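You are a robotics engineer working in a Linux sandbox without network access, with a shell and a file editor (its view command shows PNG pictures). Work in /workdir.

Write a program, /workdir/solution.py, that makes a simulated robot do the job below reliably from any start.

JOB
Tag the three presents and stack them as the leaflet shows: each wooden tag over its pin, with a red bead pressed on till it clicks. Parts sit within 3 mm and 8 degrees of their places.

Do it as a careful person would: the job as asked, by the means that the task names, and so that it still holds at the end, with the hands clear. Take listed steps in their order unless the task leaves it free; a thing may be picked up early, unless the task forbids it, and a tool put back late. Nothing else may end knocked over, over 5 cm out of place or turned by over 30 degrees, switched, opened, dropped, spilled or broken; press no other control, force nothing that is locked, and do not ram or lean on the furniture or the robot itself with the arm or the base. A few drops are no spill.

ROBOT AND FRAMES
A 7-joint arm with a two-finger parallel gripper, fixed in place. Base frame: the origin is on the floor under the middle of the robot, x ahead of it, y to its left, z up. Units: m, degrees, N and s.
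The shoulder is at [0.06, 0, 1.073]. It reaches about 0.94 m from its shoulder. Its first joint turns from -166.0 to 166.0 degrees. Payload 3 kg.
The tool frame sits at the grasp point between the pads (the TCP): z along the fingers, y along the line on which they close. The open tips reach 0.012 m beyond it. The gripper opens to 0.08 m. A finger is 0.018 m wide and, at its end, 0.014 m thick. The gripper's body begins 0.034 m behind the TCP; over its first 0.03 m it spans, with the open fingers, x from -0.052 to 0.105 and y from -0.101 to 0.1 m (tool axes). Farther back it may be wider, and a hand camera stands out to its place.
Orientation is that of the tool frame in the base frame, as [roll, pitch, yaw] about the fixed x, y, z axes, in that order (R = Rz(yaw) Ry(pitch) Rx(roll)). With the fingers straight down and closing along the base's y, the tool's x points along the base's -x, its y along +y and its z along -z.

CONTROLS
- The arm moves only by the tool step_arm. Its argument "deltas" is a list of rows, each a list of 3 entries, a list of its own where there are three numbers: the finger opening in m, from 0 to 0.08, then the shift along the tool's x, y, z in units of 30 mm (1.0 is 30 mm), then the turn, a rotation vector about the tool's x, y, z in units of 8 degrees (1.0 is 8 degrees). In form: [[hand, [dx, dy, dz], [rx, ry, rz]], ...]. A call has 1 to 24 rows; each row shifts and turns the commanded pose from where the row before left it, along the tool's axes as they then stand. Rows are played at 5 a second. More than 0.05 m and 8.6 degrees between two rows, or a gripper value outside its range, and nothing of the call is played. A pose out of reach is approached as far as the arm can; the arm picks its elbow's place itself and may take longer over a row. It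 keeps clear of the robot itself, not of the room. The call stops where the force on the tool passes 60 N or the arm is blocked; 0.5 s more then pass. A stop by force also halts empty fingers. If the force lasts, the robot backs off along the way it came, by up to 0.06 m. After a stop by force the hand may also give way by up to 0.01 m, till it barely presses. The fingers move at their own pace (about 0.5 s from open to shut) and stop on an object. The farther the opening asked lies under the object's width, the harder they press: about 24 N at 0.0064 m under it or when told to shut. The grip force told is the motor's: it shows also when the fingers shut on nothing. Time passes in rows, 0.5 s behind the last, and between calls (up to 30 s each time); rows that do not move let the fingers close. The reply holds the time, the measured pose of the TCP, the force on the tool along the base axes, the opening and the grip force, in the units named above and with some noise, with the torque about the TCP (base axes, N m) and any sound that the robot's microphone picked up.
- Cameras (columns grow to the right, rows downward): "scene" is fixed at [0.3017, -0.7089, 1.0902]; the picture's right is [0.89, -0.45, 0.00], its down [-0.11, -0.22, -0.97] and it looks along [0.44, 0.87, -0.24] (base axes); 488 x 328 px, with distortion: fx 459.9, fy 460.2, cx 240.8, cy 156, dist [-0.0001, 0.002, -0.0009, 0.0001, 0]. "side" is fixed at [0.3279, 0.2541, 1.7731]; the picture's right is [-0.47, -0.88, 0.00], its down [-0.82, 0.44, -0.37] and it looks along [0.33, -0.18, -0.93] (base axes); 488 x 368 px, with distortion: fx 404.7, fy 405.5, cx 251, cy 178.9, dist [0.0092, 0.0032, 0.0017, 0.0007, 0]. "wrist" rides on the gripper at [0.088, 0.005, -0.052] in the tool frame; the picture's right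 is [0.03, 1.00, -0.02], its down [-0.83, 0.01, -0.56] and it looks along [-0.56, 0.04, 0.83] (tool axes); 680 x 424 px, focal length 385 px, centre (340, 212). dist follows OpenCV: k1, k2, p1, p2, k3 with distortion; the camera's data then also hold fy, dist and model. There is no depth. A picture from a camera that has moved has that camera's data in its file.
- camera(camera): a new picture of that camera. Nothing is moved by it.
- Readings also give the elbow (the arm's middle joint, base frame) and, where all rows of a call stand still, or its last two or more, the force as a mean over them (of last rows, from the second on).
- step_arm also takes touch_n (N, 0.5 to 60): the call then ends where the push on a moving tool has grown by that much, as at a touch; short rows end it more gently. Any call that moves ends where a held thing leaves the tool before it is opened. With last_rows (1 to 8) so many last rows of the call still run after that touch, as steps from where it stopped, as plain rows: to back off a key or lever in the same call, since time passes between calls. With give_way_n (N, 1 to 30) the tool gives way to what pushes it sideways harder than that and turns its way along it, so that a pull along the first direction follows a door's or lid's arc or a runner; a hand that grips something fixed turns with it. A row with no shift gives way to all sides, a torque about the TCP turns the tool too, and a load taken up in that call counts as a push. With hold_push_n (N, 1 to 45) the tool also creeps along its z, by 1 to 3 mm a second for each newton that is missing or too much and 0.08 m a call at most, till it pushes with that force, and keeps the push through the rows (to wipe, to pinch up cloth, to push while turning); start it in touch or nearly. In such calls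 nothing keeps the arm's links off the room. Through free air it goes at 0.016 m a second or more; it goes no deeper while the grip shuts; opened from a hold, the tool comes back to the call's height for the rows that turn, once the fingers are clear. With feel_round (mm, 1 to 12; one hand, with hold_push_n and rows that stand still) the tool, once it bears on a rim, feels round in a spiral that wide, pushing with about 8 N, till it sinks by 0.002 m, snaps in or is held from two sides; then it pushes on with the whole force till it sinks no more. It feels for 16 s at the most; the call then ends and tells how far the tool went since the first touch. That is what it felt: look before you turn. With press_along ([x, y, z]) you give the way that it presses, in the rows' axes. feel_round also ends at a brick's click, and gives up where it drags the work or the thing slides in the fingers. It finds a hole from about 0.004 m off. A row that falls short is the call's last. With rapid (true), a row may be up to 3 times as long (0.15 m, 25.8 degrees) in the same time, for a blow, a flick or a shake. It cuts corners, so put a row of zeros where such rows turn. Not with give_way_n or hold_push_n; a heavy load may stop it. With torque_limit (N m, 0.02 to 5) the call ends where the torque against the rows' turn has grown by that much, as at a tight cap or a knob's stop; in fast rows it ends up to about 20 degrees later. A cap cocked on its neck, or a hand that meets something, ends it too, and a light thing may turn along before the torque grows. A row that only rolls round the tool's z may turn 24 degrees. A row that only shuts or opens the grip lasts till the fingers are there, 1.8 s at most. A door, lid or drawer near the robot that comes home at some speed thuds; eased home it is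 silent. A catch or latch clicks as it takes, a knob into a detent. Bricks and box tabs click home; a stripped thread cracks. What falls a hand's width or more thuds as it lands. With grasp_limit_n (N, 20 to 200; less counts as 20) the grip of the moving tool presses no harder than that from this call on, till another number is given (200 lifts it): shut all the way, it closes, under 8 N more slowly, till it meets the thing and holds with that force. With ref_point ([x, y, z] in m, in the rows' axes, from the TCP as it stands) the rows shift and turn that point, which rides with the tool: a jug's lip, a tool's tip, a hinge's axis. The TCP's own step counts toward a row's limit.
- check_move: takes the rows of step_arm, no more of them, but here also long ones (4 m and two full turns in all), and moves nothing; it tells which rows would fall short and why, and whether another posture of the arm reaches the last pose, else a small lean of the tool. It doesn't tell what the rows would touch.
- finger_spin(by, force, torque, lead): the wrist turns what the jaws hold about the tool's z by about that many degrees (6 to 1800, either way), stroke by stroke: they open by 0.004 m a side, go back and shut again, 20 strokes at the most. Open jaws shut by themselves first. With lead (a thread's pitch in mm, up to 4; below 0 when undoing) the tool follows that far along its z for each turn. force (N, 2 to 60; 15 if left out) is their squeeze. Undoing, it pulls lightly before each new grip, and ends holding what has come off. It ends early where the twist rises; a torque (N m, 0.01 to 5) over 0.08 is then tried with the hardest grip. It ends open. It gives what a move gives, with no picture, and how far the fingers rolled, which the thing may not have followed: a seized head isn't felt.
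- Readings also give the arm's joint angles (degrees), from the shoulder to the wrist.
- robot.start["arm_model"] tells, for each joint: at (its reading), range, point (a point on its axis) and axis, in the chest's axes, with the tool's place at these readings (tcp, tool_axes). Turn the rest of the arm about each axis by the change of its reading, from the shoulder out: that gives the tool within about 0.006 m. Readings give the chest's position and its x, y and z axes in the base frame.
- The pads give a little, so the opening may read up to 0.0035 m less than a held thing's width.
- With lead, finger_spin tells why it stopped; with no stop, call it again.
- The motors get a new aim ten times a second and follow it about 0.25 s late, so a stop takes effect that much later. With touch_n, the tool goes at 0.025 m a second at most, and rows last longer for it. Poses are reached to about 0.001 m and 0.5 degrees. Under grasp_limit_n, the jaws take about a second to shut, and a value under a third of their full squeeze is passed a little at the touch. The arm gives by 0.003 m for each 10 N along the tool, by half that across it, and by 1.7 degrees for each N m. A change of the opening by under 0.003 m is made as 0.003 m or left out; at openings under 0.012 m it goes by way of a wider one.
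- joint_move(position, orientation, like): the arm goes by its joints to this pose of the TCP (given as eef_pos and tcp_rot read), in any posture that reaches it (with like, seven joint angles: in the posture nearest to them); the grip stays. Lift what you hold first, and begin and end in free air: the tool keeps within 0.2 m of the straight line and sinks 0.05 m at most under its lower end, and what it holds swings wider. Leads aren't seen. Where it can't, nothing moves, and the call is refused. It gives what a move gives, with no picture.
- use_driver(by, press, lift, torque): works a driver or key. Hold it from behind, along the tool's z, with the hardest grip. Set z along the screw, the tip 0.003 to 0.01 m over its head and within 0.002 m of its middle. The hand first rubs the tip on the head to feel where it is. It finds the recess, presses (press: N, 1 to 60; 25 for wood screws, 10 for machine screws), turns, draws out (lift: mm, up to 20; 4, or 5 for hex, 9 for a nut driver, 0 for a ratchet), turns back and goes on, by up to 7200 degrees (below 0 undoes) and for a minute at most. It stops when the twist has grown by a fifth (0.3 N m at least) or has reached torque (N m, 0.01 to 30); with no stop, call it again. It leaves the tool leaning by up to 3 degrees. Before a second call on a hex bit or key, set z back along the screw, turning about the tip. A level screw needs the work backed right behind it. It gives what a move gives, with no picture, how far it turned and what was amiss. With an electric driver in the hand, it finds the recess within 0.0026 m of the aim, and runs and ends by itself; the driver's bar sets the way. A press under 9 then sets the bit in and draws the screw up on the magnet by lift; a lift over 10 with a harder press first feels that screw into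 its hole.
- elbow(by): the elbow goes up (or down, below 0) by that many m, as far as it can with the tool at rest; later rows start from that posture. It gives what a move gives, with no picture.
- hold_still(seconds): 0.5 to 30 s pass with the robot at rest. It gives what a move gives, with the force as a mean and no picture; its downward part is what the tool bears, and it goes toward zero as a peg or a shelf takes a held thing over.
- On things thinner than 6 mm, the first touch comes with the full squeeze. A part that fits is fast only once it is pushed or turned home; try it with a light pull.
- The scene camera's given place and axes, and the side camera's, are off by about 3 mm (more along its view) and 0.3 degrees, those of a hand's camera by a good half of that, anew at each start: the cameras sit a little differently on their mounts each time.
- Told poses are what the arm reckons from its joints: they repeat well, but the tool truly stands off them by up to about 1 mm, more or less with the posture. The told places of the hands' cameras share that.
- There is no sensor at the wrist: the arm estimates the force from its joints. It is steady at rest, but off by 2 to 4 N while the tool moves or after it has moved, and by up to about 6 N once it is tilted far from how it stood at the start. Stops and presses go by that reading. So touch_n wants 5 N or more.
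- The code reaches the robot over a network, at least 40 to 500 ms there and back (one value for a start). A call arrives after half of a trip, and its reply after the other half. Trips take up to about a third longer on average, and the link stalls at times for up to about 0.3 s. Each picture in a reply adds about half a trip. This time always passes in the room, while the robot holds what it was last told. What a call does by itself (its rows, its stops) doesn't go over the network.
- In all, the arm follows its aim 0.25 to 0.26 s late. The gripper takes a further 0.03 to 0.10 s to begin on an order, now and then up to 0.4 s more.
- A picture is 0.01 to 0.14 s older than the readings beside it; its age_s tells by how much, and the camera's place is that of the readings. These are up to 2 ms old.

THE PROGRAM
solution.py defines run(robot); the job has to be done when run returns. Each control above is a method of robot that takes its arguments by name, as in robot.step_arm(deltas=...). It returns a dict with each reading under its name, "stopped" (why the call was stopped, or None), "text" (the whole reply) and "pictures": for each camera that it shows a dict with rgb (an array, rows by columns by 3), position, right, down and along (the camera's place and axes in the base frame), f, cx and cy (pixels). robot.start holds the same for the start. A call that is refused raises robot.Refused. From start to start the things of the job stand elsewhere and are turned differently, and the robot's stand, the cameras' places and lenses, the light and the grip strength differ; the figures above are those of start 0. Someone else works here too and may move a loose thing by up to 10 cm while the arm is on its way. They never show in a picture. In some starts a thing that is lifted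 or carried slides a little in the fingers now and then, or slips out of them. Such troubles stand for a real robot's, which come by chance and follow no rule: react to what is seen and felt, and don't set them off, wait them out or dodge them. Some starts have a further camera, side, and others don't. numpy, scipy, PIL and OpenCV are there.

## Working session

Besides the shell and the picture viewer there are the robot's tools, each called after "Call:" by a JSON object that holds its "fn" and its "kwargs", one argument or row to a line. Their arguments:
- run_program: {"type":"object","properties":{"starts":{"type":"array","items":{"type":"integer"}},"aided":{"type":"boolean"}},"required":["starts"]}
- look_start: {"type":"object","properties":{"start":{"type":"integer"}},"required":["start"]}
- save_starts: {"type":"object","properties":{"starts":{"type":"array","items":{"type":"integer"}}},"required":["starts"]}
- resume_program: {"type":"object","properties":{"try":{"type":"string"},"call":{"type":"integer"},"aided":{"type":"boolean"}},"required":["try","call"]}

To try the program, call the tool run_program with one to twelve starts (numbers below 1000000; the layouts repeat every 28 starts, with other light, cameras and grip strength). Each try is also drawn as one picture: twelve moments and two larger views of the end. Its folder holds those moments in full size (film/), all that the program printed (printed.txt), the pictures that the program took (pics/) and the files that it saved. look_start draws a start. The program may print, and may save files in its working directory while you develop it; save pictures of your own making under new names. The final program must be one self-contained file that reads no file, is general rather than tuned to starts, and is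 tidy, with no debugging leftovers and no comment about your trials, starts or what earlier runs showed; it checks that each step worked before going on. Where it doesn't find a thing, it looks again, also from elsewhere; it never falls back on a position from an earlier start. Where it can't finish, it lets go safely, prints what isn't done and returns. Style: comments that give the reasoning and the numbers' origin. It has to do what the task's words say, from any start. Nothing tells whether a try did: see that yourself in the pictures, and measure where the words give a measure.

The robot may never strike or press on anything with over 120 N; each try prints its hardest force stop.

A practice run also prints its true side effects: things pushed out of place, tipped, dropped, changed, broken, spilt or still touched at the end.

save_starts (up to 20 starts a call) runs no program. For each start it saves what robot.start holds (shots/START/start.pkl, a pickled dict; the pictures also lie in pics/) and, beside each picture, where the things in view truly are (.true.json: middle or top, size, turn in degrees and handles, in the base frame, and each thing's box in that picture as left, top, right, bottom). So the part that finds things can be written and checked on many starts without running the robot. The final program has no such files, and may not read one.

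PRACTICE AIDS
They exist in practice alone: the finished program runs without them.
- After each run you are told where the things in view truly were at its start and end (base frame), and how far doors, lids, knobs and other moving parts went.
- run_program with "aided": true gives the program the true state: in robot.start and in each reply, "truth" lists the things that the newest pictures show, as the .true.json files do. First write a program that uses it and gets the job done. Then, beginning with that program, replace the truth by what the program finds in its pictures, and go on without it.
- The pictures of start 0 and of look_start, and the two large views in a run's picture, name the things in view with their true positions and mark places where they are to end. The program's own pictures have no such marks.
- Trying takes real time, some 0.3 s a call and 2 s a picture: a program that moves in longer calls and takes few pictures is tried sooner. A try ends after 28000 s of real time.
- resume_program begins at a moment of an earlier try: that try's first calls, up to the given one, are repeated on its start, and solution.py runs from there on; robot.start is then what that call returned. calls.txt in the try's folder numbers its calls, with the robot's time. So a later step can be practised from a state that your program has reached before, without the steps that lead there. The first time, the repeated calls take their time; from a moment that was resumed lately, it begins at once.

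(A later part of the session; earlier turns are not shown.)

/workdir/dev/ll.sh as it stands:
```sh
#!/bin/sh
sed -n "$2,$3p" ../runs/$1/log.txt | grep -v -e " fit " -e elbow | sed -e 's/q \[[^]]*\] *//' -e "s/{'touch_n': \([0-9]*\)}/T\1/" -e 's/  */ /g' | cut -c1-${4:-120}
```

Call:
{"fn": "run_program", "kwargs": {
  "starts": [234,236,238,228,241,243]
}}

```text
start 234: the program ran to its end; ended at 1023 s after 531 calls; force stops 0; side effects: none; picture: runs/049_start234/film.png
truly, at the start (base frame, m): big brown present middle [0.476, 0.52, 0.78], turned -105.0 degrees; slim green present middle [0.248, 0.655, 0.78], turned 166.0 degrees; starry present middle [0.25, 0.786, 0.78], turned -40.0 degrees; reindeer tag middle [0.723, 0.293, 0.761], turned -75.0 degrees; nutcracker tag middle [0.671, 0.354, 0.761], turned 151.0 degrees; candy cane tag middle [0.624, 0.407, 0.761], turned -82.0 degrees; red bead middle [0.642, 0.227, 0.759], turned 35.0 degrees; red bead middle [0.497, 0.302, 0.759], turned -10.0 degrees; red bead middle [0.621, 0.173, 0.759], turned 159.0 degrees; tagging board middle [0.462, 0.5, 0.751], turned -49.0 degrees
truly, at the end (base frame, m): big brown present middle [0.477, 0.518, 0.78], turned -105.0 degrees; slim green present middle [0.477, 0.515, 0.824], turned -105.0 degrees; starry present middle [0.453, 0.432, 0.824], turned -105.0 degrees; reindeer tag middle [0.5, 0.59, 0.797], turned -105.0 degrees; nutcracker tag middle [0.481, 0.515, 0.842], turned -105.0 degrees; candy cane tag middle [0.457, 0.432, 0.842], turned -105.0 degrees; red bead middle [0.488, 0.423, 0.852], turned 50.0 degrees; red bead middle [0.514, 0.588, 0.807], turned 5.0 degrees; red bead middle [0.518, 0.503, 0.852], turned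 173.0 degrees; tagging board middle [0.463, 0.498, 0.751], turned -49.0 degrees; tagging leaflet middle [0.707, 0.666, 0.875], turned -54.0 degrees

start 236: the program ran to its end; ended at 1820 s after 813 calls; force stops 0; side effects: none; picture: runs/049_start236/film.png
truly, at the start (base frame, m): big brown present middle [0.519, 0.48, 0.774], turned 46.0 degrees; slim green present middle [0.47, 0.66, 0.774], turned -2.0 degrees; starry present middle [0.35, 0.737, 0.774], turned 80.0 degrees; reindeer tag middle [0.775, 0.232, 0.756], turned 126.0 degrees; nutcracker tag middle [0.725, 0.3, 0.756], turned 112.0 degrees; candy cane tag middle [0.674, 0.352, 0.756], turned 128.0 degrees; red bead middle [0.722, 0.16, 0.755], turned 98.0 degrees; red bead middle [0.668, 0.185, 0.755], turned 139.0 degrees; red bead middle [0.562, 0.222, 0.755], turned -100.0 degrees; tagging board middle [0.532, 0.449, 0.747], turned -52.0 degrees
truly, at the end (base frame, m): big brown present middle [0.519, 0.48, 0.774], turned 46.0 degrees; slim green present middle [0.521, 0.482, 0.817], turned 46.0 degrees; starry present middle [0.579, 0.541, 0.817], turned 46.0 degrees; reindeer tag middle [0.327, 0.602, 0.748], turned 47.0 degrees; nutcracker tag middle [0.482, 0.409, 0.791], turned 53.0 degrees; candy cane tag middle [0.674, 0.352, 0.756], turned 127.0 degrees; red bead middle [0.722, 0.16, 0.755], turned 98.0 degrees; red bead middle [0.668, 0.185, 0.755], turned 139.0 degrees; red bead middle [0.562, 0.222, 0.755], turned -100.0 degrees; tagging board middle [0.532, 0.449, 0.747], turned -52.0 degrees; tumbler middle [0.145, 0.821, 0.784], turned 96.0 degrees; tagging leaflet middle [0.766, 0.684, 0.871], turned -37.0 degrees

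start 238: the program ran to its end; ended at 792 s after 425 calls; force stops 0; side effects: none; picture: runs/049_start238/film.png
truly, at the start (base frame, m): big brown present middle [0.308, 0.618, 0.785], turned -118.0 degrees; slim green present middle [0.145, 0.757, 0.785], turned 172.0 degrees; starry present middle [0.038, 0.786, 0.785], turned 147.0 degrees; reindeer tag middle [0.63, 0.513, 0.766], turned 155.0 degrees; nutcracker tag middle [0.554, 0.555, 0.766], turned 171.0 degrees; candy cane tag middle [0.482, 0.594, 0.766], turned 137.0 degrees; red bead middle [0.557, 0.407, 0.765], turned 137.0 degrees; red bead middle [0.473, 0.433, 0.765], turned 145.0 degrees; red bead middle [0.457, 0.506, 0.765], turned 60.0 degrees
truly, at the end (base frame, m): big brown present middle [0.308, 0.618, 0.785], turned -118.0 degrees; slim green present middle [0.307, 0.616, 0.829], turned -118.0 degrees; starry present middle [0.267, 0.542, 0.829], turned -118.0 degrees; reindeer tag middle [0.347, 0.683, 0.802], turned -118.0 degrees; nutcracker tag middle [0.311, 0.614, 0.847], turned -118.0 degrees; candy cane tag middle [0.27, 0.54, 0.847], turned -117.0 degrees; red bead middle [0.299, 0.525, 0.857], turned -127.0 degrees; red bead middle [0.345, 0.596, 0.857], turned -142.0 degrees; red bead middle [0.36, 0.678, 0.813], turned 83.0 degrees; tagging board middle [0.31, 0.634, 0.756], turned -32.0 degrees; tagging leaflet middle [0.368, 0.956, 0.881], turned -29.0 degrees

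start 228: the program ran to its end; ended at 841 s after 488 calls; force stops 0; side effects: none; picture: runs/049_start228/film.png
truly, at the start (base frame, m): big brown present middle [0.473, 0.604, 0.78], turned 165.0 degrees; slim green present middle [0.309, 0.665, 0.78], turned 163.0 degrees; starry present middle [0.207, 0.83, 0.78], turned 75.0 degrees; reindeer tag middle [0.738, 0.442, 0.762], turned -47.0 degrees; nutcracker tag middle [0.672, 0.486, 0.762], turned -19.0 degrees; candy cane tag middle [0.616, 0.518, 0.762], turned 142.0 degrees; red bead middle [0.677, 0.314, 0.761], turned -110.0 degrees; red bead middle [0.551, 0.365, 0.761], turned 20.0 degrees; red bead middle [0.578, 0.378, 0.761], turned 58.0 degrees
truly, at the end (base frame, m): big brown present middle [0.439, 0.611, 0.78], turned 160.0 degrees; slim green present middle [0.436, 0.613, 0.822], turned 160.0 degrees; starry present middle [0.361, 0.639, 0.822], turned 160.0 degrees; reindeer tag middle [0.505, 0.584, 0.797], turned 160.0 degrees; nutcracker tag middle [0.434, 0.61, 0.838], turned 161.0 degrees; candy cane tag middle [0.36, 0.636, 0.838], turned 159.0 degrees; red bead middle [0.349, 0.607, 0.848], turned 12.0 degrees; red bead middle [0.422, 0.574, 0.848], turned -68.0 degrees; red bead middle [0.501, 0.571, 0.806], turned 121.0 degrees; tagging board middle [0.447, 0.555, 0.753], turned -32.0 degrees; tagging leaflet middle [0.633, 0.803, 0.878], turned -41.0 degrees

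start 241: the program ran to its end; ended at 540 s after 281 calls; force stops 0; side effects: none; picture: runs/049_start241/film.png
truly, at the start (base frame, m): big brown present middle [0.625, 0.547, 0.769], turned -139.0 degrees; slim green present middle [0.505, 0.747, 0.769], turned -136.0 degrees; starry present middle [0.381, 0.73, 0.769], turned -102.0 degrees; reindeer tag middle [0.827, 0.308, 0.751], turned -48.0 degrees; nutcracker tag middle [0.779, 0.365, 0.751], turned -25.0 degrees; candy cane tag middle [0.733, 0.42, 0.751], turned 132.0 degrees; red bead middle [0.725, 0.216, 0.749], turned -57.0 degrees; red bead middle [0.804, 0.253, 0.749], turned 50.0 degrees; red bead middle [0.703, 0.174, 0.749], turned 20.0 degrees
truly, at the end (base frame, m): big brown present middle [0.551, 0.508, 0.769], turned -140.0 degrees; slim green present middle [0.548, 0.505, 0.811], turned -140.0 degrees; starry present middle [0.485, 0.454, 0.811], turned -140.0 degrees; reindeer tag middle [0.815, 0.341, 0.743], turned -56.0 degrees; nutcracker tag middle [0.779, 0.365, 0.751], turned -25.0 degrees; candy cane tag middle [0.733, 0.42, 0.751], turned 132.0 degrees; red bead middle [0.725, 0.216, 0.749], turned -57.0 degrees; red bead middle [0.804, 0.253, 0.749], turned 50.0 degrees; red bead middle [0.704, 0.174, 0.749], turned 20.0 degrees; brass candle cup middle [1.004, 0.208, 0.757], turned -51.0 degrees; brass candle cup middle [1.059, 0.252, 0.757], turned -51.0 degrees; tagging board middle [0.586, 0.515, 0.741], turned -51.0 degrees; succulent middle [0.875, 0.022, 0.786], turned 113.0 degrees; beeswax candle middle [1.104, 0.36, 0.785], turned -51.0 degrees; brass candle cup middle [1.057, 0.143, 0.757], turned -51.0 degrees; beeswax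 candle middle [1.136, 0.32, 0.785], turned -51.0 degrees

start 243: the program ran to its end; ended at 667 s after 395 calls; force stops 0; side effects: none; picture: runs/049_start243/film.png
truly, at the start (base frame, m): big brown present middle [0.524, 0.443, 0.783], turned 46.0 degrees; slim green present middle [0.444, 0.691, 0.783], turned 72.0 degrees; starry present middle [0.401, 0.569, 0.783], turned 147.0 degrees; reindeer tag middle [0.824, 0.273, 0.765], turned -45.0 degrees; nutcracker tag middle [0.776, 0.333, 0.765], turned -58.0 degrees; candy cane tag middle [0.725, 0.38, 0.765], turned 129.0 degrees; red bead middle [0.677, 0.193, 0.764], turned -89.0 degrees; red bead middle [0.669, 0.26, 0.764], turned -117.0 degrees; red bead middle [0.716, 0.269, 0.764], turned 48.0 degrees; tagging board middle [0.575, 0.468, 0.756], turned -48.0 degrees
truly, at the end (base frame, m): big brown present middle [0.537, 0.449, 0.783], turned 47.0 degrees; slim green present middle [0.54, 0.45, 0.825], turned 48.0 degrees; starry present middle [0.594, 0.51, 0.825], turned 47.0 degrees; reindeer tag middle [0.486, 0.4, 0.8], turned 47.0 degrees; nutcracker tag middle [0.536, 0.453, 0.841], turned 47.0 degrees; candy cane tag middle [0.591, 0.512, 0.841], turned 47.0 degrees; red bead middle [0.569, 0.533, 0.851], turned 173.0 degrees; red bead middle [0.476, 0.408, 0.809], turned -56.0 degrees; red bead middle [0.51, 0.477, 0.851], turned 75.0 degrees; tagging board middle [0.575, 0.47, 0.756], turned -48.0 degrees; tagging leaflet middle [0.789, 0.672, 0.881], turned -57.0 degrees
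```

```bash
cd /workdir/dev; cat ev.sh; for s in 236 241; do echo == $s; ./ev.sh 049_start$s | cut -c1-190 | head -70; done
```

```text
#!/bin/sh
grep -n -E "^(note|SETBACK|relay|pull|board|grasp|VERIFY|bore|Giving|Done|Trace)" ../runs/$1/log.txt | sed -e 's/np.float64//g' -e 's/np.int64//g' -e 's/^\([0-9]*:board\) \[.*\] \[/\1 [/' | cut -c1-${2:-110}
== 236
22:board [529.3 448.9 747.3] yaw -52.4 tilt 0.0
52:grasp green present 0.1s y0 sh0 L[0 0] tw30
58:SETBACK the green present isn't where it was
66:board [529.3 448.9 747.3] yaw -52.3 tilt 0.0
108:grasp green present 0.2s y0 sh0 L[0 0] tw27
137:VERIFY green present True [0.42 0.   0.02]
141:grasp starry present 1.5s y0 sh0 L[0 0] tw102
175:VERIFY starry present True [0.39 0.   0.27]
184:grasp reindeer tag 1.8s y-41 sh2 L[0 0] tw18
201:note DROP reindeer tag 4 14
205:SETBACK the reindeer tag slipped out of the fingers
223:board [529.9 448.3 747.3] yaw -52.3 tilt 0.0
260:grasp reindeer tag 3.3s y-46 sh6 L[10  0] tw-10
310:VERIFY reindeer tag True [1.69 0.   0.07]
350:grasp nutcracker tag 3.7f y-40 sh0 L[0 0] tw-81
358:SETBACK the nutcracker tag isn't where it was
366:board [529.8 448.5 747.3] yaw -52.3 tilt 0.0
413:grasp nutcracker tag 3.7f y-40 sh0 L[0 0] tw-81
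421:SETBACK the nutcracker tag isn't where it was
430:board [529.8 448.5 747.3] yaw -52.3 tilt 0.0
476:grasp nutcracker tag 3.7f y-40 sh0 L[0 0] tw-81
501:SETBACK the nutcracker tag isn't seen in the fingers
503:note aside nutcracker tag 0.0 [-0. -0.  0.] -100.954
514:board [529.9 448.3 747.3] yaw -52.3 tilt 0.0
576:grasp reindeer tag 4.3f y-41 sh0 L[0 0] tw-107
604:SETBACK the reindeer tag slipped out of the fingers
619:board [529.7 448.5 747.3] yaw -52.3 tilt 0.0
663:grasp reindeer tag 4.6f y-36 sh0 L[0 0] tw-108
686:SETBACK the reindeer tag slipped out of the fingers
702:board [529.8 448.5 747.3] yaw -52.4 tilt 0.0
741:grasp reindeer tag 4.7f y-46 sh0 L[0 0] tw-107
762:SETBACK the reindeer tag slipped out of the fingers
778:board [529.8 448.7 747.3] yaw -52.3 tilt 0.0
817:grasp reindeer tag 4.7f y-46 sh0 L[-5  0] tw-107
840:SETBACK the reindeer tag slipped out of the fingers
856:board [529.7 448.5 747.3] yaw -52.3 tilt 0.0
901:grasp reindeer tag 4.8f y-36 sh0 L[5 0] tw-108
922:SETBACK the reindeer tag slipped out of the fingers
938:board [529.9 448.3 747.3] yaw -52.3 tilt 0.0
982:grasp reindeer tag 5.0f y-41 sh0 L[-5  0] tw-108
1003:SETBACK the reindeer tag slipped out of the fingers
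1019:board [529.7 448.4 747.3] yaw -52.3 tilt 0.0
1063:grasp reindeer tag 5.0f y-31 sh0 L[5 0] tw-109
1084:SETBACK the reindeer tag slipped out of the fingers
1101:board [529.8 448.8 747.3] yaw -52.3 tilt 0.0
1145:grasp reindeer tag 5.1f y-51 sh0 L[-5  0] tw-107
1166:SETBACK the reindeer tag slipped out of the fingers
1182:board [530.1 448.5 747.3] yaw -52.3 tilt 0.0
1227:grasp reindeer tag 5.2f y-45 sh0 L[-10   0] tw-107
1248:SETBACK the reindeer tag slipped out of the fingers
1264:board [529.7 448.6 747.3] yaw -52.4 tilt 0.0
1308:grasp reindeer tag 5.2f y-41 sh0 L[5 0] tw-108
1329:SETBACK the reindeer tag slipped out of the fingers
1345:board [529.8 448.3 747.3] yaw -52.3 tilt 0.0
1384:grasp reindeer tag 5.2f y-37 sh0 L[10  0] tw-108
1405:SETBACK the reindeer tag slipped out of the fingers
1422:board [529.8 448.6 747.3] yaw -52.3 tilt 0.0
1466:grasp reindeer tag 5.4f y-40 sh0 L[-10   0] tw-108
1487:SETBACK the reindeer tag slipped out of the fingers
1502:board [529.6 448.5 747.3] yaw -52.3 tilt 0.0
1546:grasp reindeer tag 5.4f y-32 sh0 L[10  0] tw-108
1575:SETBACK the reindeer tag slipped out of the fingers
1590:board [529.8 448.5 747.3] yaw -52.3 tilt 0.0
1634:grasp reindeer tag 5.5f y-50 sh0 L[-10   0] tw-107
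1657:SETBACK the reindeer tag slipped out of the fingers
1672:board [529.7 448.3 747.3] yaw -52.3 tilt 0.0
1716:grasp reindeer tag 5.6f y-42 sh0 L[10  0] tw-108
1737:SETBACK the reindeer tag slipped out of the fingers
1753:board [530.  448.4 747.3] yaw -52.3 tilt 0.0
1792:grasp reindeer tag 6.4f y-41 sh0 L[0 0] tw-108
== 241
23:board [583.8 512.9 742. ] yaw -51.1 tilt 0.0
50:pull [-91.76 -24.59   0.  ] 0.071 0
71:board [583.6 512.6 742. ] yaw -51.1 tilt 0.0
103:pull [-30.   -51.96   0.  ] 0.044 0
124:board [583.8 512.4 742. ] yaw -51.1 tilt 0.0
156:pull [-28.98  -7.76   0.  ] 0.015 0
177:board [584.1 512.6 742. ] yaw -51.1 tilt 0.0
215:grasp green present None
216:relay green present 10.5p y44 sh0 L[-6 24] tw2 tilt 0.0
228:note aside green present 0.0 [ 21.04 -12.91   0.  ] 0.41
231:SETBACK the green present slipped out of the fingers
246:board [584.  512.9 742. ] yaw -51.1 tilt 0.0
285:grasp green present None
286:relay green present 10.2p y44 sh0 L[-6 24] tw6 tilt 0.0
298:note aside green present 0.0 [ 22.41 -11.85   0.  ] 3.462
308:grasp green present 0.9s y0 sh0 L[0 0] tw76
343:VERIFY green present True [0.49 0.   0.07]
348:grasp starry present 2.1s y0 sh0 L[10  0] tw102
363:SETBACK the starry present slipped out of the fingers
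379:board [584.3 512.8 742. ] yaw -51.2 tilt 0.0
419:grasp starry present 1.1s y0 sh0 L[0 0] tw-87
448:VERIFY starry present True [0.46 0.   0.  ]
458:grasp reindeer tag 3.7s y-41 sh4 L[10  0] tw201
475:note DROP reindeer tag 2 14
479:SETBACK the reindeer tag slipped out of the fingers
495:board [584.2 513.5 742. ] yaw -51.0 tilt 0.0
533:grasp reindeer tag None
534:relay reindeer tag None tilt 0.0
535:SETBACK the reindeer tag can't be gripped where it lies
543:board [584.2 512.7 742. ] yaw -51.2 tilt 0.0
581:grasp reindeer tag None
582:relay reindeer tag None tilt 0.0
583:SETBACK the reindeer tag can't be gripped where it lies
591:board [584.4 513.  742. ] yaw -51.2 tilt 0.0
629:grasp reindeer tag None
630:relay reindeer tag None tilt 0.0
631:SETBACK the reindeer tag can't be gripped where it lies
639:board [584.3 512.8 742. ] yaw -51.2 tilt 0.0
677:grasp reindeer tag None
678:relay reindeer tag None tilt 0.0
679:note STUCK the reindeer tag can't be gripped where it lies
```

```bash
cd /workdir/dev; ./ll.sh 049_start236 196 312 | cut -c1-170 | head -110
```

```text
reindeer tag is 1.0 462.0 [762.6 223.6 777.7] yaw 129.0 tilt 0.1
hold change [-1.8 1.1 -0.5] yaw 2.7 tilt 0.1
note DROP reindeer tag 4 14
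 #93 167.0 step_ n=6 [670.5 339. 799.9] F [0.6, 0.3, -0.3] w 38.4 
 #94 168.5 step_ n=1 [669.8 340.8 821.2] F [0.4, -0.2, -1.1] w 38.4 
 #95 170.4 step_ n=2 [669.8 340.8 821.1] F [1.77, -0.47, -0.98] w 0.0 
SETBACK the reindeer tag slipped out of the fingers
 #96 171.3 step_ n=2 [669.2 340.2 841.3] F [1.2, -0.3, -1.2] w 0.0 
Trying again: the reindeer tag slipped out of the fingers.
 #97 172.1 step_ n=1 [668.5 340.3 866.4] F [0.2, -0.5, -1.3] w 0.0 
 #98 174.9 step_ n=9 [568.5 285.9 997.3] F [-0.33, -0.71, 0.29] w 80.0 
 #100 pic 30
 #101 184.8 step_ n=8 [689.6 283.5 874.6] F [1.1, 0.1, 0.7] w 80.0 
 #102 pic 31
reindeer tag is 0.993 464.0 [681.6 303.1 755.9] yaw 105.9 tilt 10.4
 #103 185.9 step_ n=1 [688.7 284. 899.9] F [0.0, 0.2, -0.5] w 80.0 
 #104 189.1 step_ n=13 [ 470. 158.3 1126.1] F [0.98, -0.27, -0.06] w 80.0 
 #106 pic 32
 #107 193.1 step_ n=12 [ 273.6 385. 1126.8] F [0.41, 0.21, 0.15] w 80.0 
 #108 pic 33
board [(np.float64(0.99), np.float64(392.0)), (np.float64(0.99), np.float64(392.0)), (np.float64(0.15), np.float64(393.0
 #109 195.9 step_ n=9 [ 348.1 518.5 1020.2] F [0.3, 1.0, 0.7] w 80.0 
 #110 pic 34
 #111 199.7 step_ n=15 [ 565.4 205.2 1021.3] F [0.37, 0.6, 0.61] w 80.0 
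 #113 pic 35
brown present is 0.963 212.0 [519.1 480.6 790.1] yaw 45.5 tilt 0.0
reindeer tag is 0.997 442.0 [681.7 303.5 755.4] yaw 105.8 tilt 10.7
nutcracker tag is 1.0 188.0 [694.9 289. 748.2] yaw 112.9 tilt 11.1
candy cane tag is 0.948 548.0 [648.4 333.5 757.8] yaw 127.7 tilt 0.0
red bead is 1.0 60.0 [561.9 222.2 754.1] yaw 23.8 tilt 0.0
red bead is 1.0 60.0 [667.3 185.6 754.1] yaw 23.8 tilt 0.0
red bead is 1.0 60.0 [721.3 160.3 754.1] yaw 23.8 tilt 0.0
 #114 207.0 step_ n=18 [560. 451.5 976.4] F [0.2, -0.6, 1.1] w 80.0 
 #115 pic 36
brown present is 0.979 462.0 [519.1 480.3 790.1] yaw 45.5 tilt 0.0
green present is 1.0 329.0 [521.5 482.5 832.9] yaw 45.5 tilt 0.0
starry present is 0.882 326.0 [578.6 541.1 832.9] yaw 45.8 tilt 0.0
 #116 217.3 step_ n=19 [672.9 296.7 874.3] F [0.5, 0.0, 1.3] w 80.0 
 #118 pic 37
reindeer tag is 1.0 454.0 [681.5 303.1 755.6] yaw 105.9 tilt 10.4
grasp reindeer tag 3.3s y-46 sh6 L[10 0] tw-10
 #119 221.3 step_ n=6 [723.9 310.3 796.9] F [1.5, -0.5, 1.9] w 48.1 
 #120 pic 38
reindeer tag is 1.0 452.0 [681.6 303. 755.8] yaw 105.9 tilt 10.5
 #121 222.9 step_ n=4 [723.5 310.1 797.6] F [1.4, 0.7, -0.1] w 48.1 
settle 0 [-0.17 0.2 -0.1 ]
 #122 225.0 step_ n=8 T8 [724.1 308.4 768. ] F [-0.2, -0.2, 0.6] w 48.1 
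 #123 226.2 step_ n=2 [724.1 308.4 768. ] F [-0.37, -0.42, 0.96] w 26.2 
 #124 227.2 step_ n=2 [724.3 307.5 787.6] F [2.2, 0.4, 0.1] w 26.2 
 #125 pic 39
reindeer tag is 0.986 458.0 [679.2 302.9 775.9] yaw 95.7 tilt 11.1
hold change [7.1 2.2 0.9] yaw -10.4 tilt 0.7
 #126 231.3 step_ n=10 [487.7 406.5 856.4] F [1.9, -0.5, -0.7] w 26.2 
 #127 233.6 step_ n=2 T10 [487.4 406.9 817.9] F [-0.8, 1.7, 0.7] w 26.2 
 #128 pic 40
reindeer tag is 0.966 456.0 [455.3 440.2 811.5] yaw 45.4 tilt 0.3
hold change [-0.2 -0. 0.2] yaw 0.0 tilt 0.1
brown present is 0.837 82.0 [519.2 480.2 790.1] yaw 45.6 tilt 0.0
 #129 236.2 step_ n=4 [487.5 406. 813.1] F [0.5, 0.7, 1.7] w 26.2 
settle 0 [-0.44 -0.2 0.26]
 #130 237.5 step_ n=4 [487. 405.5 813.5] F [1.1, 1.9, 0.2] w 26.2 
settle 1 [ 0.06 0.3 -0.14]
 #131 239.3 step_ n=6 T6 [487.4 405.3 804.9] F [0.3, 0.6, 1.4] w 26.2 
 #132 pic 41
reindeer tag is 0.978 442.0 [455.3 438.8 798.9] yaw 45.4 tilt 0.4
hold change [0. 0.1 0.3] yaw 0.0 tilt 0.1
threaded [0.55 5.85 0.46]
 #133 240.7 step_ n=2 [487.4 405.3 804.9] F [0.33, 0.65, 1.41] w 35.2 
 #134 241.8 step_ n=3 [486.8 406. 834.7] F [-0.5, 0.9, -0.1] w 35.2 
 #135 242.6 step_ n=1 [487.1 406.1 857. ] F [0.0, 0.5, 0.0] w 35.2 
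 #136 244.8 step_ n=6 [452.9 433.8 900.2] F [0.82, -0.02, 0.78] w 79.6 
 #138 pic 42
brown present is 0.808 215.0 [518.9 480.4 790.1] yaw 45.6 tilt 0.0
reindeer tag is 0.979 475.0 [456.1 438.4 793.1] yaw 45.6 tilt 0.0
VERIFY reindeer tag True [1.69 0. 0.07]
 #139 253.5 step_ n=12 [710.6 289.7 869.2] F [1.8, -0.8, 1.0] w 79.6 
 #140 pic 43
```

View /workdir/runs/049_start236/film.png

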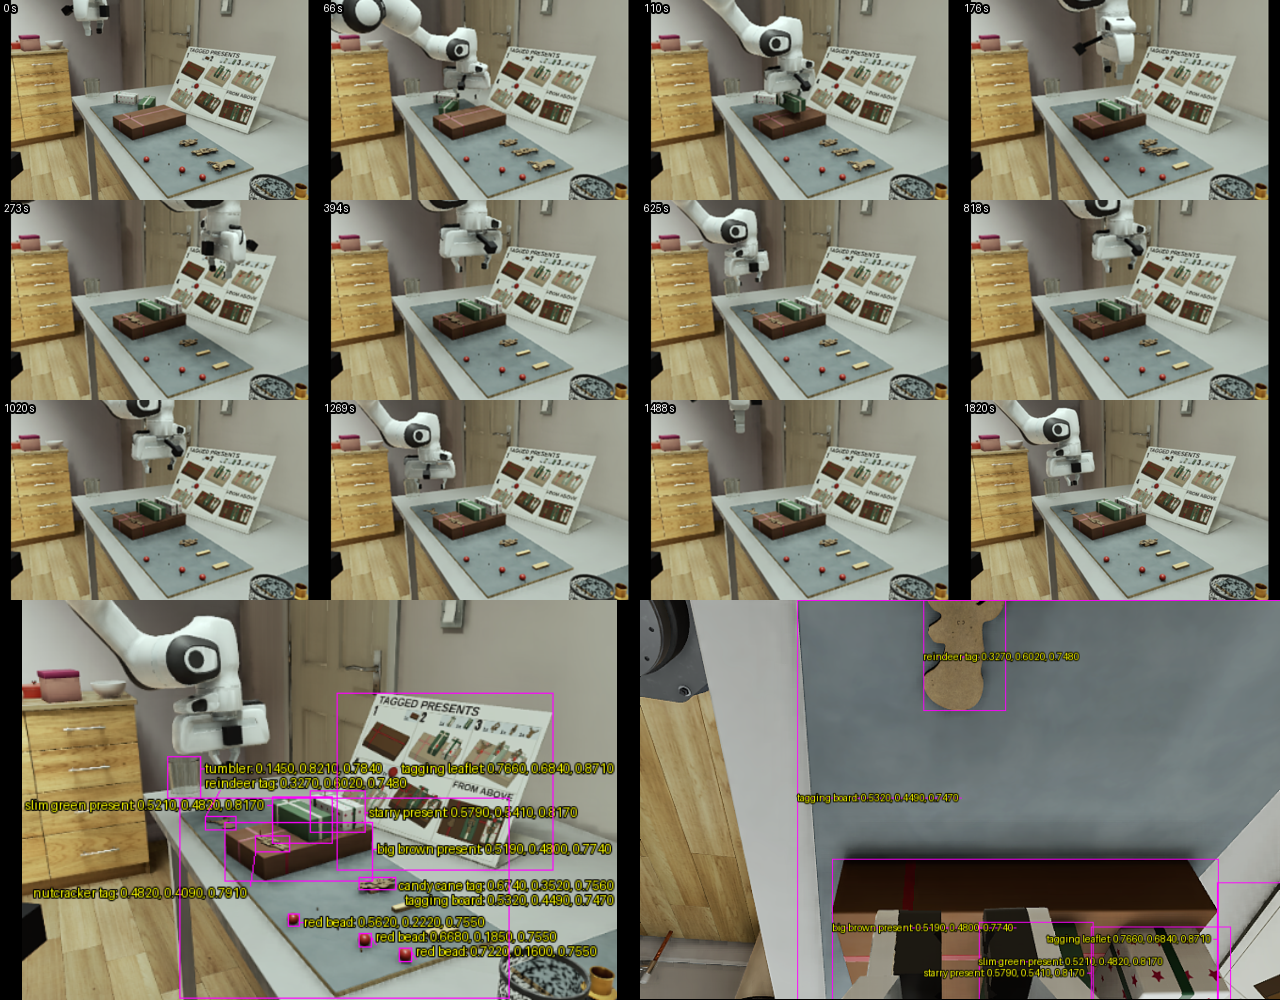

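```bash
cd /workdir/dev; ./ll.sh 049_start236 476 512 | cut -c1-150; echo ...;  ./ll.sh 049_start236 572 606 | cut -c1-150; echo ...; ./ll.sh 049_start236 660 688 | cut -c1-150; grep -n "^touch\|^calibrated" ../runs/049_start236/log.txt; cat p/50_arm.py
```

```text
grasp nutcracker tag 3.7f y-40 sh0 L[0 0] tw-81
 #225 469.8 step_ n=24 [488.3 408.8 854. ] F [2.1, -0.1, -0.9] w 47.7 
 #226 471.3 step_ n=5 [484.5 408.4 854. ] F [1.6, -0.1, 1.8] w 47.7 
 #227 472.8 step_ n=2 T10 [484. 408.3 834.4] F [0.7, -0.6, 0.7] w 47.7 
 #229 pic 75
nutcracker tag is 0.962 182.0 [450.1 433.4 796. ] yaw 53.0 tilt 0.0
 #230 476.6 step_ n=4 [479.8 410.6 836.1] F [1.5, 0.2, 1.6] w 47.7 
settle 0 [ 0.52 -0.3 -0.45]
 #231 479.5 step_ n=10 T6 [480. 411.2 802.1] F [1.7, -0.1, 2.2] w 47.7 stopped in row 10: the force on the tool changed 
 #232 480.9 step_ n=4 [480.4 409.7 805.6] F [-0.6, 0.5, 1.6] w 47.7 
settle 0 [-0.08 0.6 0.05]
 #233 482.0 step_ n=2 [480.4 409.7 805.6] F [-0.61, 0.57, 1.45] w 30.8 
 #234 483.4 step_ n=2 [480.5 409.8 805.6] F [-0.64, 0.46, 1.08] w 26.2 
 #235 484.3 step_ n=2 [480.5 409.3 825.3] F [2.5, -0.1, 0.3] w 26.4 
 #236 pic 76
hold change [ 0. -0. 0.] yaw 0.0 tilt 0.0
 #237 486.4 step_ n=2 [480.4 409.5 825.2] F [2.48, -0.15, 0.41] w 26.2 
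SETBACK the nutcracker tag isn't seen in the fingers
 #238 487.9 step_ n=2 [480.2 409.9 844.9] F [0.6, -0.2, 0.8] w 26.0 
note aside nutcracker tag 0.0 [-0. -0. 0.] -100.954
 #239 493.1 step_ n=12 [343.5 581.8 773.2] F [0.4, 0.0, 3.4] w 26.0 
 #240 494.5 step_ n=4 T6 [343.1 581.6 759.8] F [-1.0, 0.0, 3.7] w 26.0 
 #241 495.6 step_ n=2 [342.9 581.4 759.4] F [-0.22, -0.79, 2.81] w 35.2 
 #242 496.8 step_ n=3 [343.4 580.9 788.9] F [-0.6, 0.1, -0.2] w 35.2 
Trying again: the nutcracker tag isn't seen in the fingers.
 #243 501.6 step_ n=21 [ 471. 158.9 1125.8] F [1.62, 0.48, 1.62] w 80.0 
 #245 pic 77
 #246 505.8 step_ n=12 [ 273.3 385. 1125.7] F [0.7, -1.6, 0.5] w 80.0 
...
 #264 554.1 step_ n=12 [327.9 583.9 864.8] F [1.5, 0.8, 0.1] w 80.0 
 #265 pic 86
reindeer tag is 1.0 336.0 [316.3 608. 753.2] yaw 46.6 tilt 0.0
grasp reindeer tag 4.3f y-41 sh0 L[0 0] tw-107
 #266 560.6 step_ n=20 [343.3 579.4 792.5] F [-1.9, -1.6, 1.0] w 47.9 
 #267 pic 87
reindeer tag is 1.0 336.0 [314.7 611.2 753.2] yaw 46.6 tilt 0.0
 #268 563.0 step_ n=4 [341.3 582.6 793.2] F [-0.7, 0.0, 0.0] w 47.9 
settle 0 [ 0.03 -0.02 -0.37]
 #269 565.6 step_ n=10 T6 [341.4 582.6 759.3] F [0.5, -1.0, 3.6] w 47.7 
 #270 567.0 step_ n=4 [340.9 582.5 760.2] F [-0.3, 0.6, 1.0] w 47.9 
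settle 0 [0.43 0.08 2.63]
 #271 568.3 step_ n=4 [341.4 582.2 763. ] F [0.1, 1.3, -0.1] w 47.9 
settle 1 [-0.07 0.38 -0.17]
 #272 569.5 step_ n=2 [341.4 582.2 763. ] F [0.14, 1.35, -0.12] w 31.0 
 #273 570.6 step_ n=2 [341.4 582.1 763. ] F [0.16, 1.35, -0.11] w 24.9 
 #274 571.6 step_ n=2 [341. 581.9 782.9] F [0.6, -0.5, -1.2] w 24.9 
 #275 pic 88
reindeer tag is 1.0 341.0 [316.4 610.4 749.8] yaw 46.8 tilt 0.0
hold change [ 1.5 -2.1 -23.3] yaw 0.0 tilt 0.2
 #276 573.9 step_ n=2 [341.3 582. 782.8] F [0.35, -0.43, -1.9] w 0.0 
SETBACK the reindeer tag slipped out of the fingers
 #277 574.8 step_ n=2 [341.3 582.4 802.6] F [1.1, 0.3, -1.5] w 0.0 
Trying again: the reindeer tag slipped out of the fingers.
...
 #294 626.3 step_ n=3 [304.6 612.5 872.5] F [0.5, 0.2, 2.6] w 80.0 
 #295 pic 96
reindeer tag is 1.0 338.0 [314.9 611.7 753.2] yaw 46.5 tilt 0.0
grasp reindeer tag 4.6f y-36 sh0 L[0 0] tw-108
 #296 629.6 step_ n=6 [337.5 585.9 792.8] F [1.4, 0.2, 0.6] w 48.1 
 #297 pic 97
reindeer tag is 1.0 338.0 [314.6 611.5 753.2] yaw 46.6 tilt 0.0
 #298 631.2 step_ n=4 [338.4 585.9 792.6] F [1.0, 0.1, 1.3] w 48.1 
settle 0 [-0.65 0.18 0.23]
 #299 633.7 step_ n=10 T6 [338.6 586.4 759.4] F [0.7, -0.6, 6.1] w 48.1 
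 #300 635.1 step_ n=4 [337.1 586.1 760.6] F [0.9, -0.4, 0.3] w 48.1 
settle 0 [ 0.65 -0.02 2.23]
 #301 636.5 step_ n=4 [337.7 585.7 762.6] F [-2.2, 1.4, 1.5] w 48.1 
settle 1 [0.05 0.38 0.23]
 #302 637.6 step_ n=2 [337.7 585.7 762.6] F [-2.27, 1.33, 1.58] w 31.0 
 #303 638.8 step_ n=2 [337.7 585.7 762.6] F [-2.27, 1.34, 1.57] w 25.1 
 #304 639.7 step_ n=2 [337.4 585.9 782.8] F [0.5, 1.6, -0.2] w 25.1 
 #305 pic 98
reindeer tag is 1.0 341.0 [316.1 610.2 749.7] yaw 46.8 tilt 0.0
hold change [ 0.5 -2.2 -23.6] yaw 0.1 tilt 0.1
 #306 642.2 step_ n=2 [337.7 585.8 782.7] F [0.73, 1.55, -0.23] w 0.0 
SETBACK the reindeer tag slipped out of the fingers
 #307 643.1 step_ n=2 [337.6 585.9 802.1] F [1.5, -0.9, -2.0] w 0.0 
Trying again: the reindeer tag slipped out of the fingers.
17:calibrated 0.951 [ 0.17  0.04 -1.15] [519.2 480.3 793.5] yaw 45.5 tilt 0.2 [0.99 0.99 0.89 1.   1.   0.99]
21:touch -3.439
# ---------------------------------------------------------------- the arm

class Arm:
    """Moves to absolute poses. The robot's rows add to its last aim, so that is tracked."""

    def __init__(self, robot):
        self.robot = robot
        self.optics = Optics()
        self.opening = WIDE
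        self.clicks = 0
        self.read(robot.start)
        self.aim = self.tool
        first = View(robot.start["pictures"]["wrist"], self.tool, WIDE, self.optics)
        self.mount = inv(self.tool) @ first.told

    def read(self, reply):
        self.tool = pose(reply["eef_pos"],
                         Rotation.from_euler("xyz", reply["tcp_rot"], degrees=True).as_matrix())
        self.joints = reply["joint angles"]
        self.width = reply["gripper_width"]
        self.force = np.array(reply.get("mean force", reply["force"]))
        self.clicks += any(word in str(reply.get("heard")) for word in ("snap", "click"))

    def move(self, *targets, stride=0.04, rest=0, **options):
        """Go straight through the poses, `stride` m a row; tells why it stopped, if it did.

        The robot takes 24 rows a call, in units of 30 mm and 8 degrees.
        """
        rows = []
        for target in targets:
            start = self.aim
            way, turn = target[:3, 3] - start[:3, 3], rot_vector(inv(start) @ target)
            count = int(max(norm(way) / stride, norm(turn) / 8)) + 1
            for k in range(count):
                step = way / count @ start[:3, :3] @ rot(turn * k / count)
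                rows.append([self.opening, (step / 0.03).tolist(), (turn / count / 8).tolist()])
            self.aim = target
        rows += [[self.opening, [0, 0, 0], [0, 0, 0]]] * rest
        for first in range(0, len(rows), 24):
            reply = self.robot.step_arm(deltas=rows[first:first + 24], **options)
            self.read(reply)
            if reply["stopped"]:
                self.aim = self.tool
                return reply["stopped"]
        return None

    def rise(self, height):
        return self.move(shifted(self.aim, UP * height), stride=0.015)

    def sink(self, depth, stride=4 * MM, force=8):
        """Go down till `depth` or a touch. The force reading drifts by up to 4 N on the way."""
        return self.move(shifted(self.aim, -UP * depth), stride=stride, touch_n=force)

    def settle(self, target, aside, point=(0, 0, 0), above=1.5 * MM):
        """Bring a point of the tool frame to within `aside` and `above` of where it is at `target`.

        The joints stick until they are about 1 mm off, so each correction takes a new run-up.
        """
        run_up = 2.5 * MM * (UP + np.cross(UP, outward(target[:3, 3])))
        self.aim, aim = self.tool, target
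        for step in range(6):
            stopped = self.move(*[shifted(aim, run_up)] * 2, aim, stride=0.01, rest=1)
            error = apply(target, point) - apply(self.tool, point)
            trace("settle", step, error * 1e3)
            if stopped or max(norm(error[:2]) - aside, abs(error[2]) - above) < step * 0.06 * MM:
                break
            aim = shifted(aim, 0.8 * error)
        self.aim = self.tool
        return stopped

    def lift_elbow(self):
        """Over many moves the elbow wanders to one side, which costs reach and steadiness."""
        if abs(self.joints[2]) > 20 and abs(twist_of(self.tool) - TWIST_MIDDLE) < 145:
            self.read(self.robot.elbow(by=0.2))
            self.aim = self.tool

    def grip(self, opening):
        self.opening = float(np.clip(opening, 0, WIDE))
        self.move(rest=2)

    def look(self):
        picture = self.robot.camera(camera="wrist")["pictures"]["wrist"]
        return View(picture, self.tool, self.width, self.optics)

    def sweep(self, target):
        """Poses on an arc round the base to `target`; the hand never turns across its stop."""
        now = twist_of(self.tool, -self.joints[6])
        then = twist_of(target, now)
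        # Swinging the elbow lets the hand go some degrees past 180 from the middle of its
        # range, which saves a whole turn for a small correction.
        if abs(then - now) > 25 or abs(then - TWIST_MIDDLE) > 188:
            then = twist_of(target)
        start, end = ([azimuth(tool[:3, 3]), radius_of(tool[:3, 3]), tool[2, 3], twist,
                       *lean_of(tool)] for tool, twist in ((self.tool, now), (target, then)))
        change = np.subtract(end, start)
        way = norm([np.radians(change[0]) * max(start[1], end[1]), *change[1:3]])
        turn = norm([change[0] + change[3], *change[4:]])
        count = int(max(way / 0.036, turn / 7.5)) + 2
        return [hand_pose(polar(angle, radius, height), angle + twist, lean)
                for angle, radius, height, twist, *lean in np.linspace(start, end, count)]

    def view_pose(self, point, distance, heading):
        """An upright pose with `point` in the middle of what the fingers leave of the picture."""
        tool = hand_pose((0, 0, 0), heading)
        tool = shifted(tool, point - apply(tool @ self.mount, np.array([0, -0.08, 1]) * distance))
        while spare_reach(tool) < 0.02 and radius_of(tool[:3, 3]) > 0.5:
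            tool = shifted(tool, -0.01 * outward(tool[:3, 3]))
        return shifted(tool, outward(tool[:3, 3]) * max(0, 0.33 - radius_of(tool[:3, 3])))
```

```bash
cd /workdir/dev; ./ll.sh 049_start241 525 536 | cut -c1-150; cat sv.py; cat hset.py; cat dbg.py; ls ../runs/049_start241
```

```text
 #234 434.2 step_ n=17 [577.9 498.7 976.7] F [-0.1, 1.2, 0.5] w 80.0 
 #235 pic 70
brown present is 1.0 465.0 [550.7 506.9 784.3] yaw -140.3 tilt 0.0
green present is 1.0 310.0 [548.5 504.7 826.6] yaw -140.2 tilt 0.0
starry present is 0.921 326.0 [485.5 453.3 826.6] yaw -140.3 tilt 0.0
 #236 440.9 step_ n=18 [774.3 308.4 869. ] F [0.6, 0.3, -0.2] w 80.0 
 #237 pic 71
reindeer tag is 0.986 474.0 [825.4 348.5 744.9] yaw -55.6 tilt 0.0
grasp reindeer tag None
relay reindeer tag None tilt 0.0
SETBACK the reindeer tag can't be gripped where it lies
 #238 444.2 step_ n=2 [774.3 308.5 889.4] F [0.0, 0.9, -0.2] w 80.0 
# sv.py run k1 k2 ... (or run:k) : pictures with the state known at the NEXT picture (suffix b: state before; r: raw; f: fittings only)
from vis import *
import sys
ims=[];ks=sys.argv[2:];z=2 if len(ks)==1 else 1;R={}
for a in ks:
    run=sys.argv[1]
    if ':' in a: s,a=a.split(':');run=run.split('_')[0]+'_start'+s
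    if run not in R: R[run]=load(run)
    o,V=R[run]
    k=int(a.rstrip('brf'));v=V[k];S=scene_at(V[min(k+(a[-1]!='b'),len(V)-1)]);im=None
    for p in S.parts:
        if p.frame is not None and a[-1] not in 'rf': im=overlay(v,p,p.frame,S.blocks([p]),z,im)
    if im is None: im=cv2.resize(np.uint8(255*(v.rgb/255)**.7),None,fx=z,fy=z)
    if a[-1]=='f':
        for b in S.board.fittings():
            c=v.project(apply(b.frame,np.array([(-1,-1,1),(1,-1,1),(1,1,1),(-1,1,1)])*b.half))
            cv2.polylines(im,[np.int32(((c+.5)*z-.5)*16)],True,(0,255,255),1,cv2.LINE_AA,4)
    ims.append(im)
sheet(ims,min(2,len(ims)),'../v/a.png',ks)

print=log
_persist=Job.persist
LAST=[]
def _p(s,step,tries):
    def guarded():
        try: step()
        except Setback as e:
            LAST.append(str(e))
            if len(LAST)>3 and len(set(LAST[-4:]))==1 and 'slipped' not in LAST[-1]: log('note STUCK',e);s.recover();return
            raise
    return _persist(s,guarded,tries+10)
Job.persist=_p


import pickle,traceback,time
np.set_printoptions(suppress=True,precision=2,linewidth=200)
PICS=[]
LOG=open('log.txt','w',buffering=1)
def log(*a): LOG.write(" ".join(map(str,a))+"\n")
def show(F): return f'{np.round(F[:3,3]*1e3,1)} yaw {yaw_of(F):.1f} tilt {tilt_of(F):.1f}'
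def trace(*a): log(*[show(x) if isinstance(x,np.ndarray) and x.shape==(4,4) else round(float(x),3) if isinstance(x,float) else x for x in a])
def desc(p,g): return 'None' if g is None else f"{g.cost:.1f}{g.kind[0]} y{g.held[1,3]/p.mm:.0f} sh{norm((g.pose-g.held)[:3,3])*1e3:.0f} L{np.int32(np.round(lean_of(g.pose)[:2]))} tw{twist_of(p.frame@g.pose):.0f}"
class Spy:
    def __init__(s,r): s.r=r;s.start=r.start;s.Refused=r.Refused;s.n=0;s.last=r.start
    def __getattr__(s,name):
        def call(**k):
            o=getattr(s.r,name)(**k);s.n+=1
            if name=='camera':
                PICS.append(dict(name=str(s.n),pic={a:b for a,b in o['pictures'][k['camera']].items() if a!='rgb'},png=cv2.imencode('.png',np.asarray(o['pictures'][k['camera']]['rgb']))[1] if KEEP else None,p=np.array(s.last['eef_pos']),R=Rotation.from_euler('xyz',s.last['tcp_rot'],degrees=True).as_matrix(),w=s.last['gripper_width'],truth=o.get('truth'),
                   state=[(p.frame,p.placed) for p in JOB[0].scene.parts],mm=JOB[0].scene.brown.mm,corr=JOB[0].arm.optics.correction,board=JOB[0].scene.board.frame))
                log(f'   #{s.n} pic {len(PICS)-1}')
                for t in o.get('truth') or []:
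                    key=(t['name'],tuple(t.get('centre',())),t.get('yaw'),t.get('tilt'))
                    if key not in SEEN and any(w in t['name'] for w in ('present',' tag','bead')): SEEN.add(key);log('      TRUTH',*key)
            elif 'eef_pos' in o:
                s.last=o;ex={a:b for a,b in o.items() if a not in ('stopped','text','t','eef_pos','tcp_rot','force','moment','gripper_width','grasp_force','joint angles','elbow','chest position','chest axes','truth','pictures','mean force') and 'joints allow' not in a}
                log(f"   #{s.n} {o['t']} {name[:5]} n={len(k.get('deltas',[]))}",{a:b for a,b in k.items() if a!='deltas'} or '',np.array(o['eef_pos'])*1e3,'F',o.get('mean force',o['force']),'w',round(o['gripper_width']*1e3,1),'q',[round(x) for x in o['joint angles']],(o['stopped'] or '')[:110],ex or '')
            return o
        return call
KEEP=False;SEEN=set();JOB=[];_run=run;_init=Job.__init__
def _i(s,r): JOB.append(s);_init(s,r)
Job.__init__=_i
def run(robot):
    r=Spy(robot)
    try: _run(r)
    except Exception: log(traceback.format_exc());print(traceback.format_exc()[-400:])
    finally: pickle.dump(PICS,open('pics.pkl','wb'));print('t',r.last['t'],'calls',r.n,'pics',len(PICS),'cpu %.0f'%time.process_time())
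import sys
COV=set()
def _line(code,line):
    if code.co_filename==_init.__code__.co_filename: COV.add(line)
    return sys.monitoring.DISABLE
_run2=run
def run(robot):
    try:
        sys.monitoring.use_tool_id(3,'cov');sys.monitoring.register_callback(3,sys.monitoring.events.LINE,_line);sys.monitoring.set_events(3,sys.monitoring.events.LINE)
    except Exception as e: log('nocov',e)
    try: _run2(robot)
    finally: open('cov.txt','w').write(' '.join(map(str,sorted(COV))))
calls.txt
cov.txt
film
film.png
log.txt
pics
pics.pkl
printed.txt
solution.py
```

```bash
cd /workdir/dev; python3 sv.py 049_start241 71f; cat vis.py | head -60; grep -n "class Board" -A40 p/30_vision.py
```

```text
import glob as _g,time,os
for _f in sorted(_g.glob('/workdir/dev/p/*.py')): exec(compile(open(_f).read(),_f,'exec'))
from util import *
np.set_printoptions(suppress=True,precision=2,linewidth=200)
def show(F): return f'{np.round(F[:3,3]*1e3,1)} yaw {yaw_of(F):.1f} tilt {tilt_of(F):.1f}'
QUIET=[0]
def trace(*a):
    if not QUIET[0]: print(*[show(x) if isinstance(x,np.ndarray) and x.shape==(4,4) else round(float(x),3) if isinstance(x,float) else x for x in a])
def load(r):
    P=pickle.load(open(f'/workdir/runs/{r}/pics.pkl','rb'));o=Optics();V=[]
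    fs=sorted(_g.glob(f'/workdir/runs/{r}/pics/*wrist.png'))[-len(P):]
    for k,p in enumerate(P):
        if 'rgb' not in p['pic']: p['pic']['rgb']=cv2.imdecode(p['png'],1) if p['png'] is not None else cv2.imread(fs[k])[...,::-1].copy()
        v=View(p['pic'],pose(p['p'],p['R']),p['w'],o);v.name=p['name'];v.truth=p['truth'];v.rec=p;V.append(v)
    return o,V
def scene_at(v):
    S=Scene();p=v.rec;v.optics.correction=p['corr'];S.board.frame=p['board'];S.board.mm=p['mm']
    for part,(f,pl) in zip(S.parts,p['state']): part.frame=f;part.placed=pl;part.mm=p['mm']
    return S
def overlay(v,shape,frame,blocks=(),k=2,im=None):
    if im is None: im=cv2.resize(np.uint8(255*(v.rgb/255)**.7),None,fx=k,fy=k,interpolation=cv2.INTER_CUBIC)
    pts,pull,off,found,_=match_edges(v,shape,frame,2,blocks)
    for u,o,f in zip(v.project(pts),off,found):
        cv2.circle(im,tuple(np.int32(np.round(((u+.5)*k-.5)*16))),14,(0,255,0) if f and abs(o)<.7 else (255,255,0) if f and abs(o)<1.5 else (0,80,255),-1,cv2.LINE_AA,4)
    return im
def true_frame(part,t,s):
    if isinstance(part,Present): return level_pose([*t['centre'][:2],t['centre'][2]+.0165*s],t['yaw'])
    return level_pose(t['centre'],t['yaw'])@pose(-(part.low+part.high)/2*s*MM)
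369:class Board(Part):
370-    """The grey work board, darker than the table; its origin is the middle of its top."""
371-    STEP, YAWS = 6 * MM, range(-90, 90, 2)
372-    # What stands on it, as middle (x, y), size (x, y) and height, from pictures of the kit:
373-    # three blocks for the tags and three studs for the beads.
374-    FITTINGS = ((336, 60, 18, 50, 8), (251, 60, 12, 50, 8), (176.5, 60, 18, 50, 8),
375-                (321, -65, 4, 4, 6), (255, -65, 4, 4, 6), (190, -65, 4, 4, 6))
376-
377-    def __init__(self):
378-        super().__init__("board", (-380, -145, -9), (380, 145, 0), (-0.5, -0.3, -0.2))
379-        self.add_loop(np.array([(-1, -1), (1, -1), (1, 1), (-1, 1)]) * self.high[:2], 6.0)
380-        self.finish(15, 15)
381-
382-    def fittings(self):
383-        return [Block(self.frame @ pose(np.array([x, y, 0]) * self.mm),
384-                      *np.array([(-a / 2, -b / 2, 0), (a / 2, b / 2, height)]) * self.mm)
385-                for x, y, a, b, height in self.FITTINGS]
386-
387-
388-def make_kit():
389-    """The parts, with their sizes and places as the leaflet's view from above shows them.
390-
391-    Colours are only compared with each other, so that the light and its cast don't count.
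392-    """
393-    brown = Present("brown present", (250, 150), (-78, 18), (0.7, -1.0, 0.3),
394-                    lambda ribbon, paper: ribbon[0] > 1.4 * ribbon[1] and paper[0] > paper[2])
395-    green = Present("green present", (54, 130), (0, 44), (0.4, 0.3, 0.3),
396-                    lambda ribbon, paper: ribbon[0] > 1.3 * paper[0] and paper[1] > paper[0])
397-    starry = Present("starry present", (54, 115), (0, 37), (-0.4, -0.3, -0.3),
398-                     lambda ribbon, paper: paper[0] > 1.3 * ribbon[0] and ribbon[1] > ribbon[0])
399-    for present, x in ((green, 3), (starry, 90)):
400-        present.base, present.seat = brown, np.array([x, 0, Present.HEIGHT])
401-    # A tag's handles lie where its sides are near parallel and have no notch to catch a pad.
402-    tags = [Tag("reindeer tag", REINDEER_OUTLINE, (-41, -36, -46)),
403-            Nutcracker("nutcracker tag", NUTCRACKER_OUTLINE, (-40, -32, -48, -13)),
404-            Tag("candy cane tag", CANDY_OUTLINE, (-15, -12))]
405-    presents = [brown, green, starry]
406-    beads = [Bead() for _ in presents]
407-    for present, tag, bead in zip(presents, tags, beads):
408-        tag.base, tag.seat, tag.bead = present, present.pin + UP * Tag.THICKNESS, bead
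409-        bead.base, bead.seat = present, tag.seat + UP * Bead.FOOT
```

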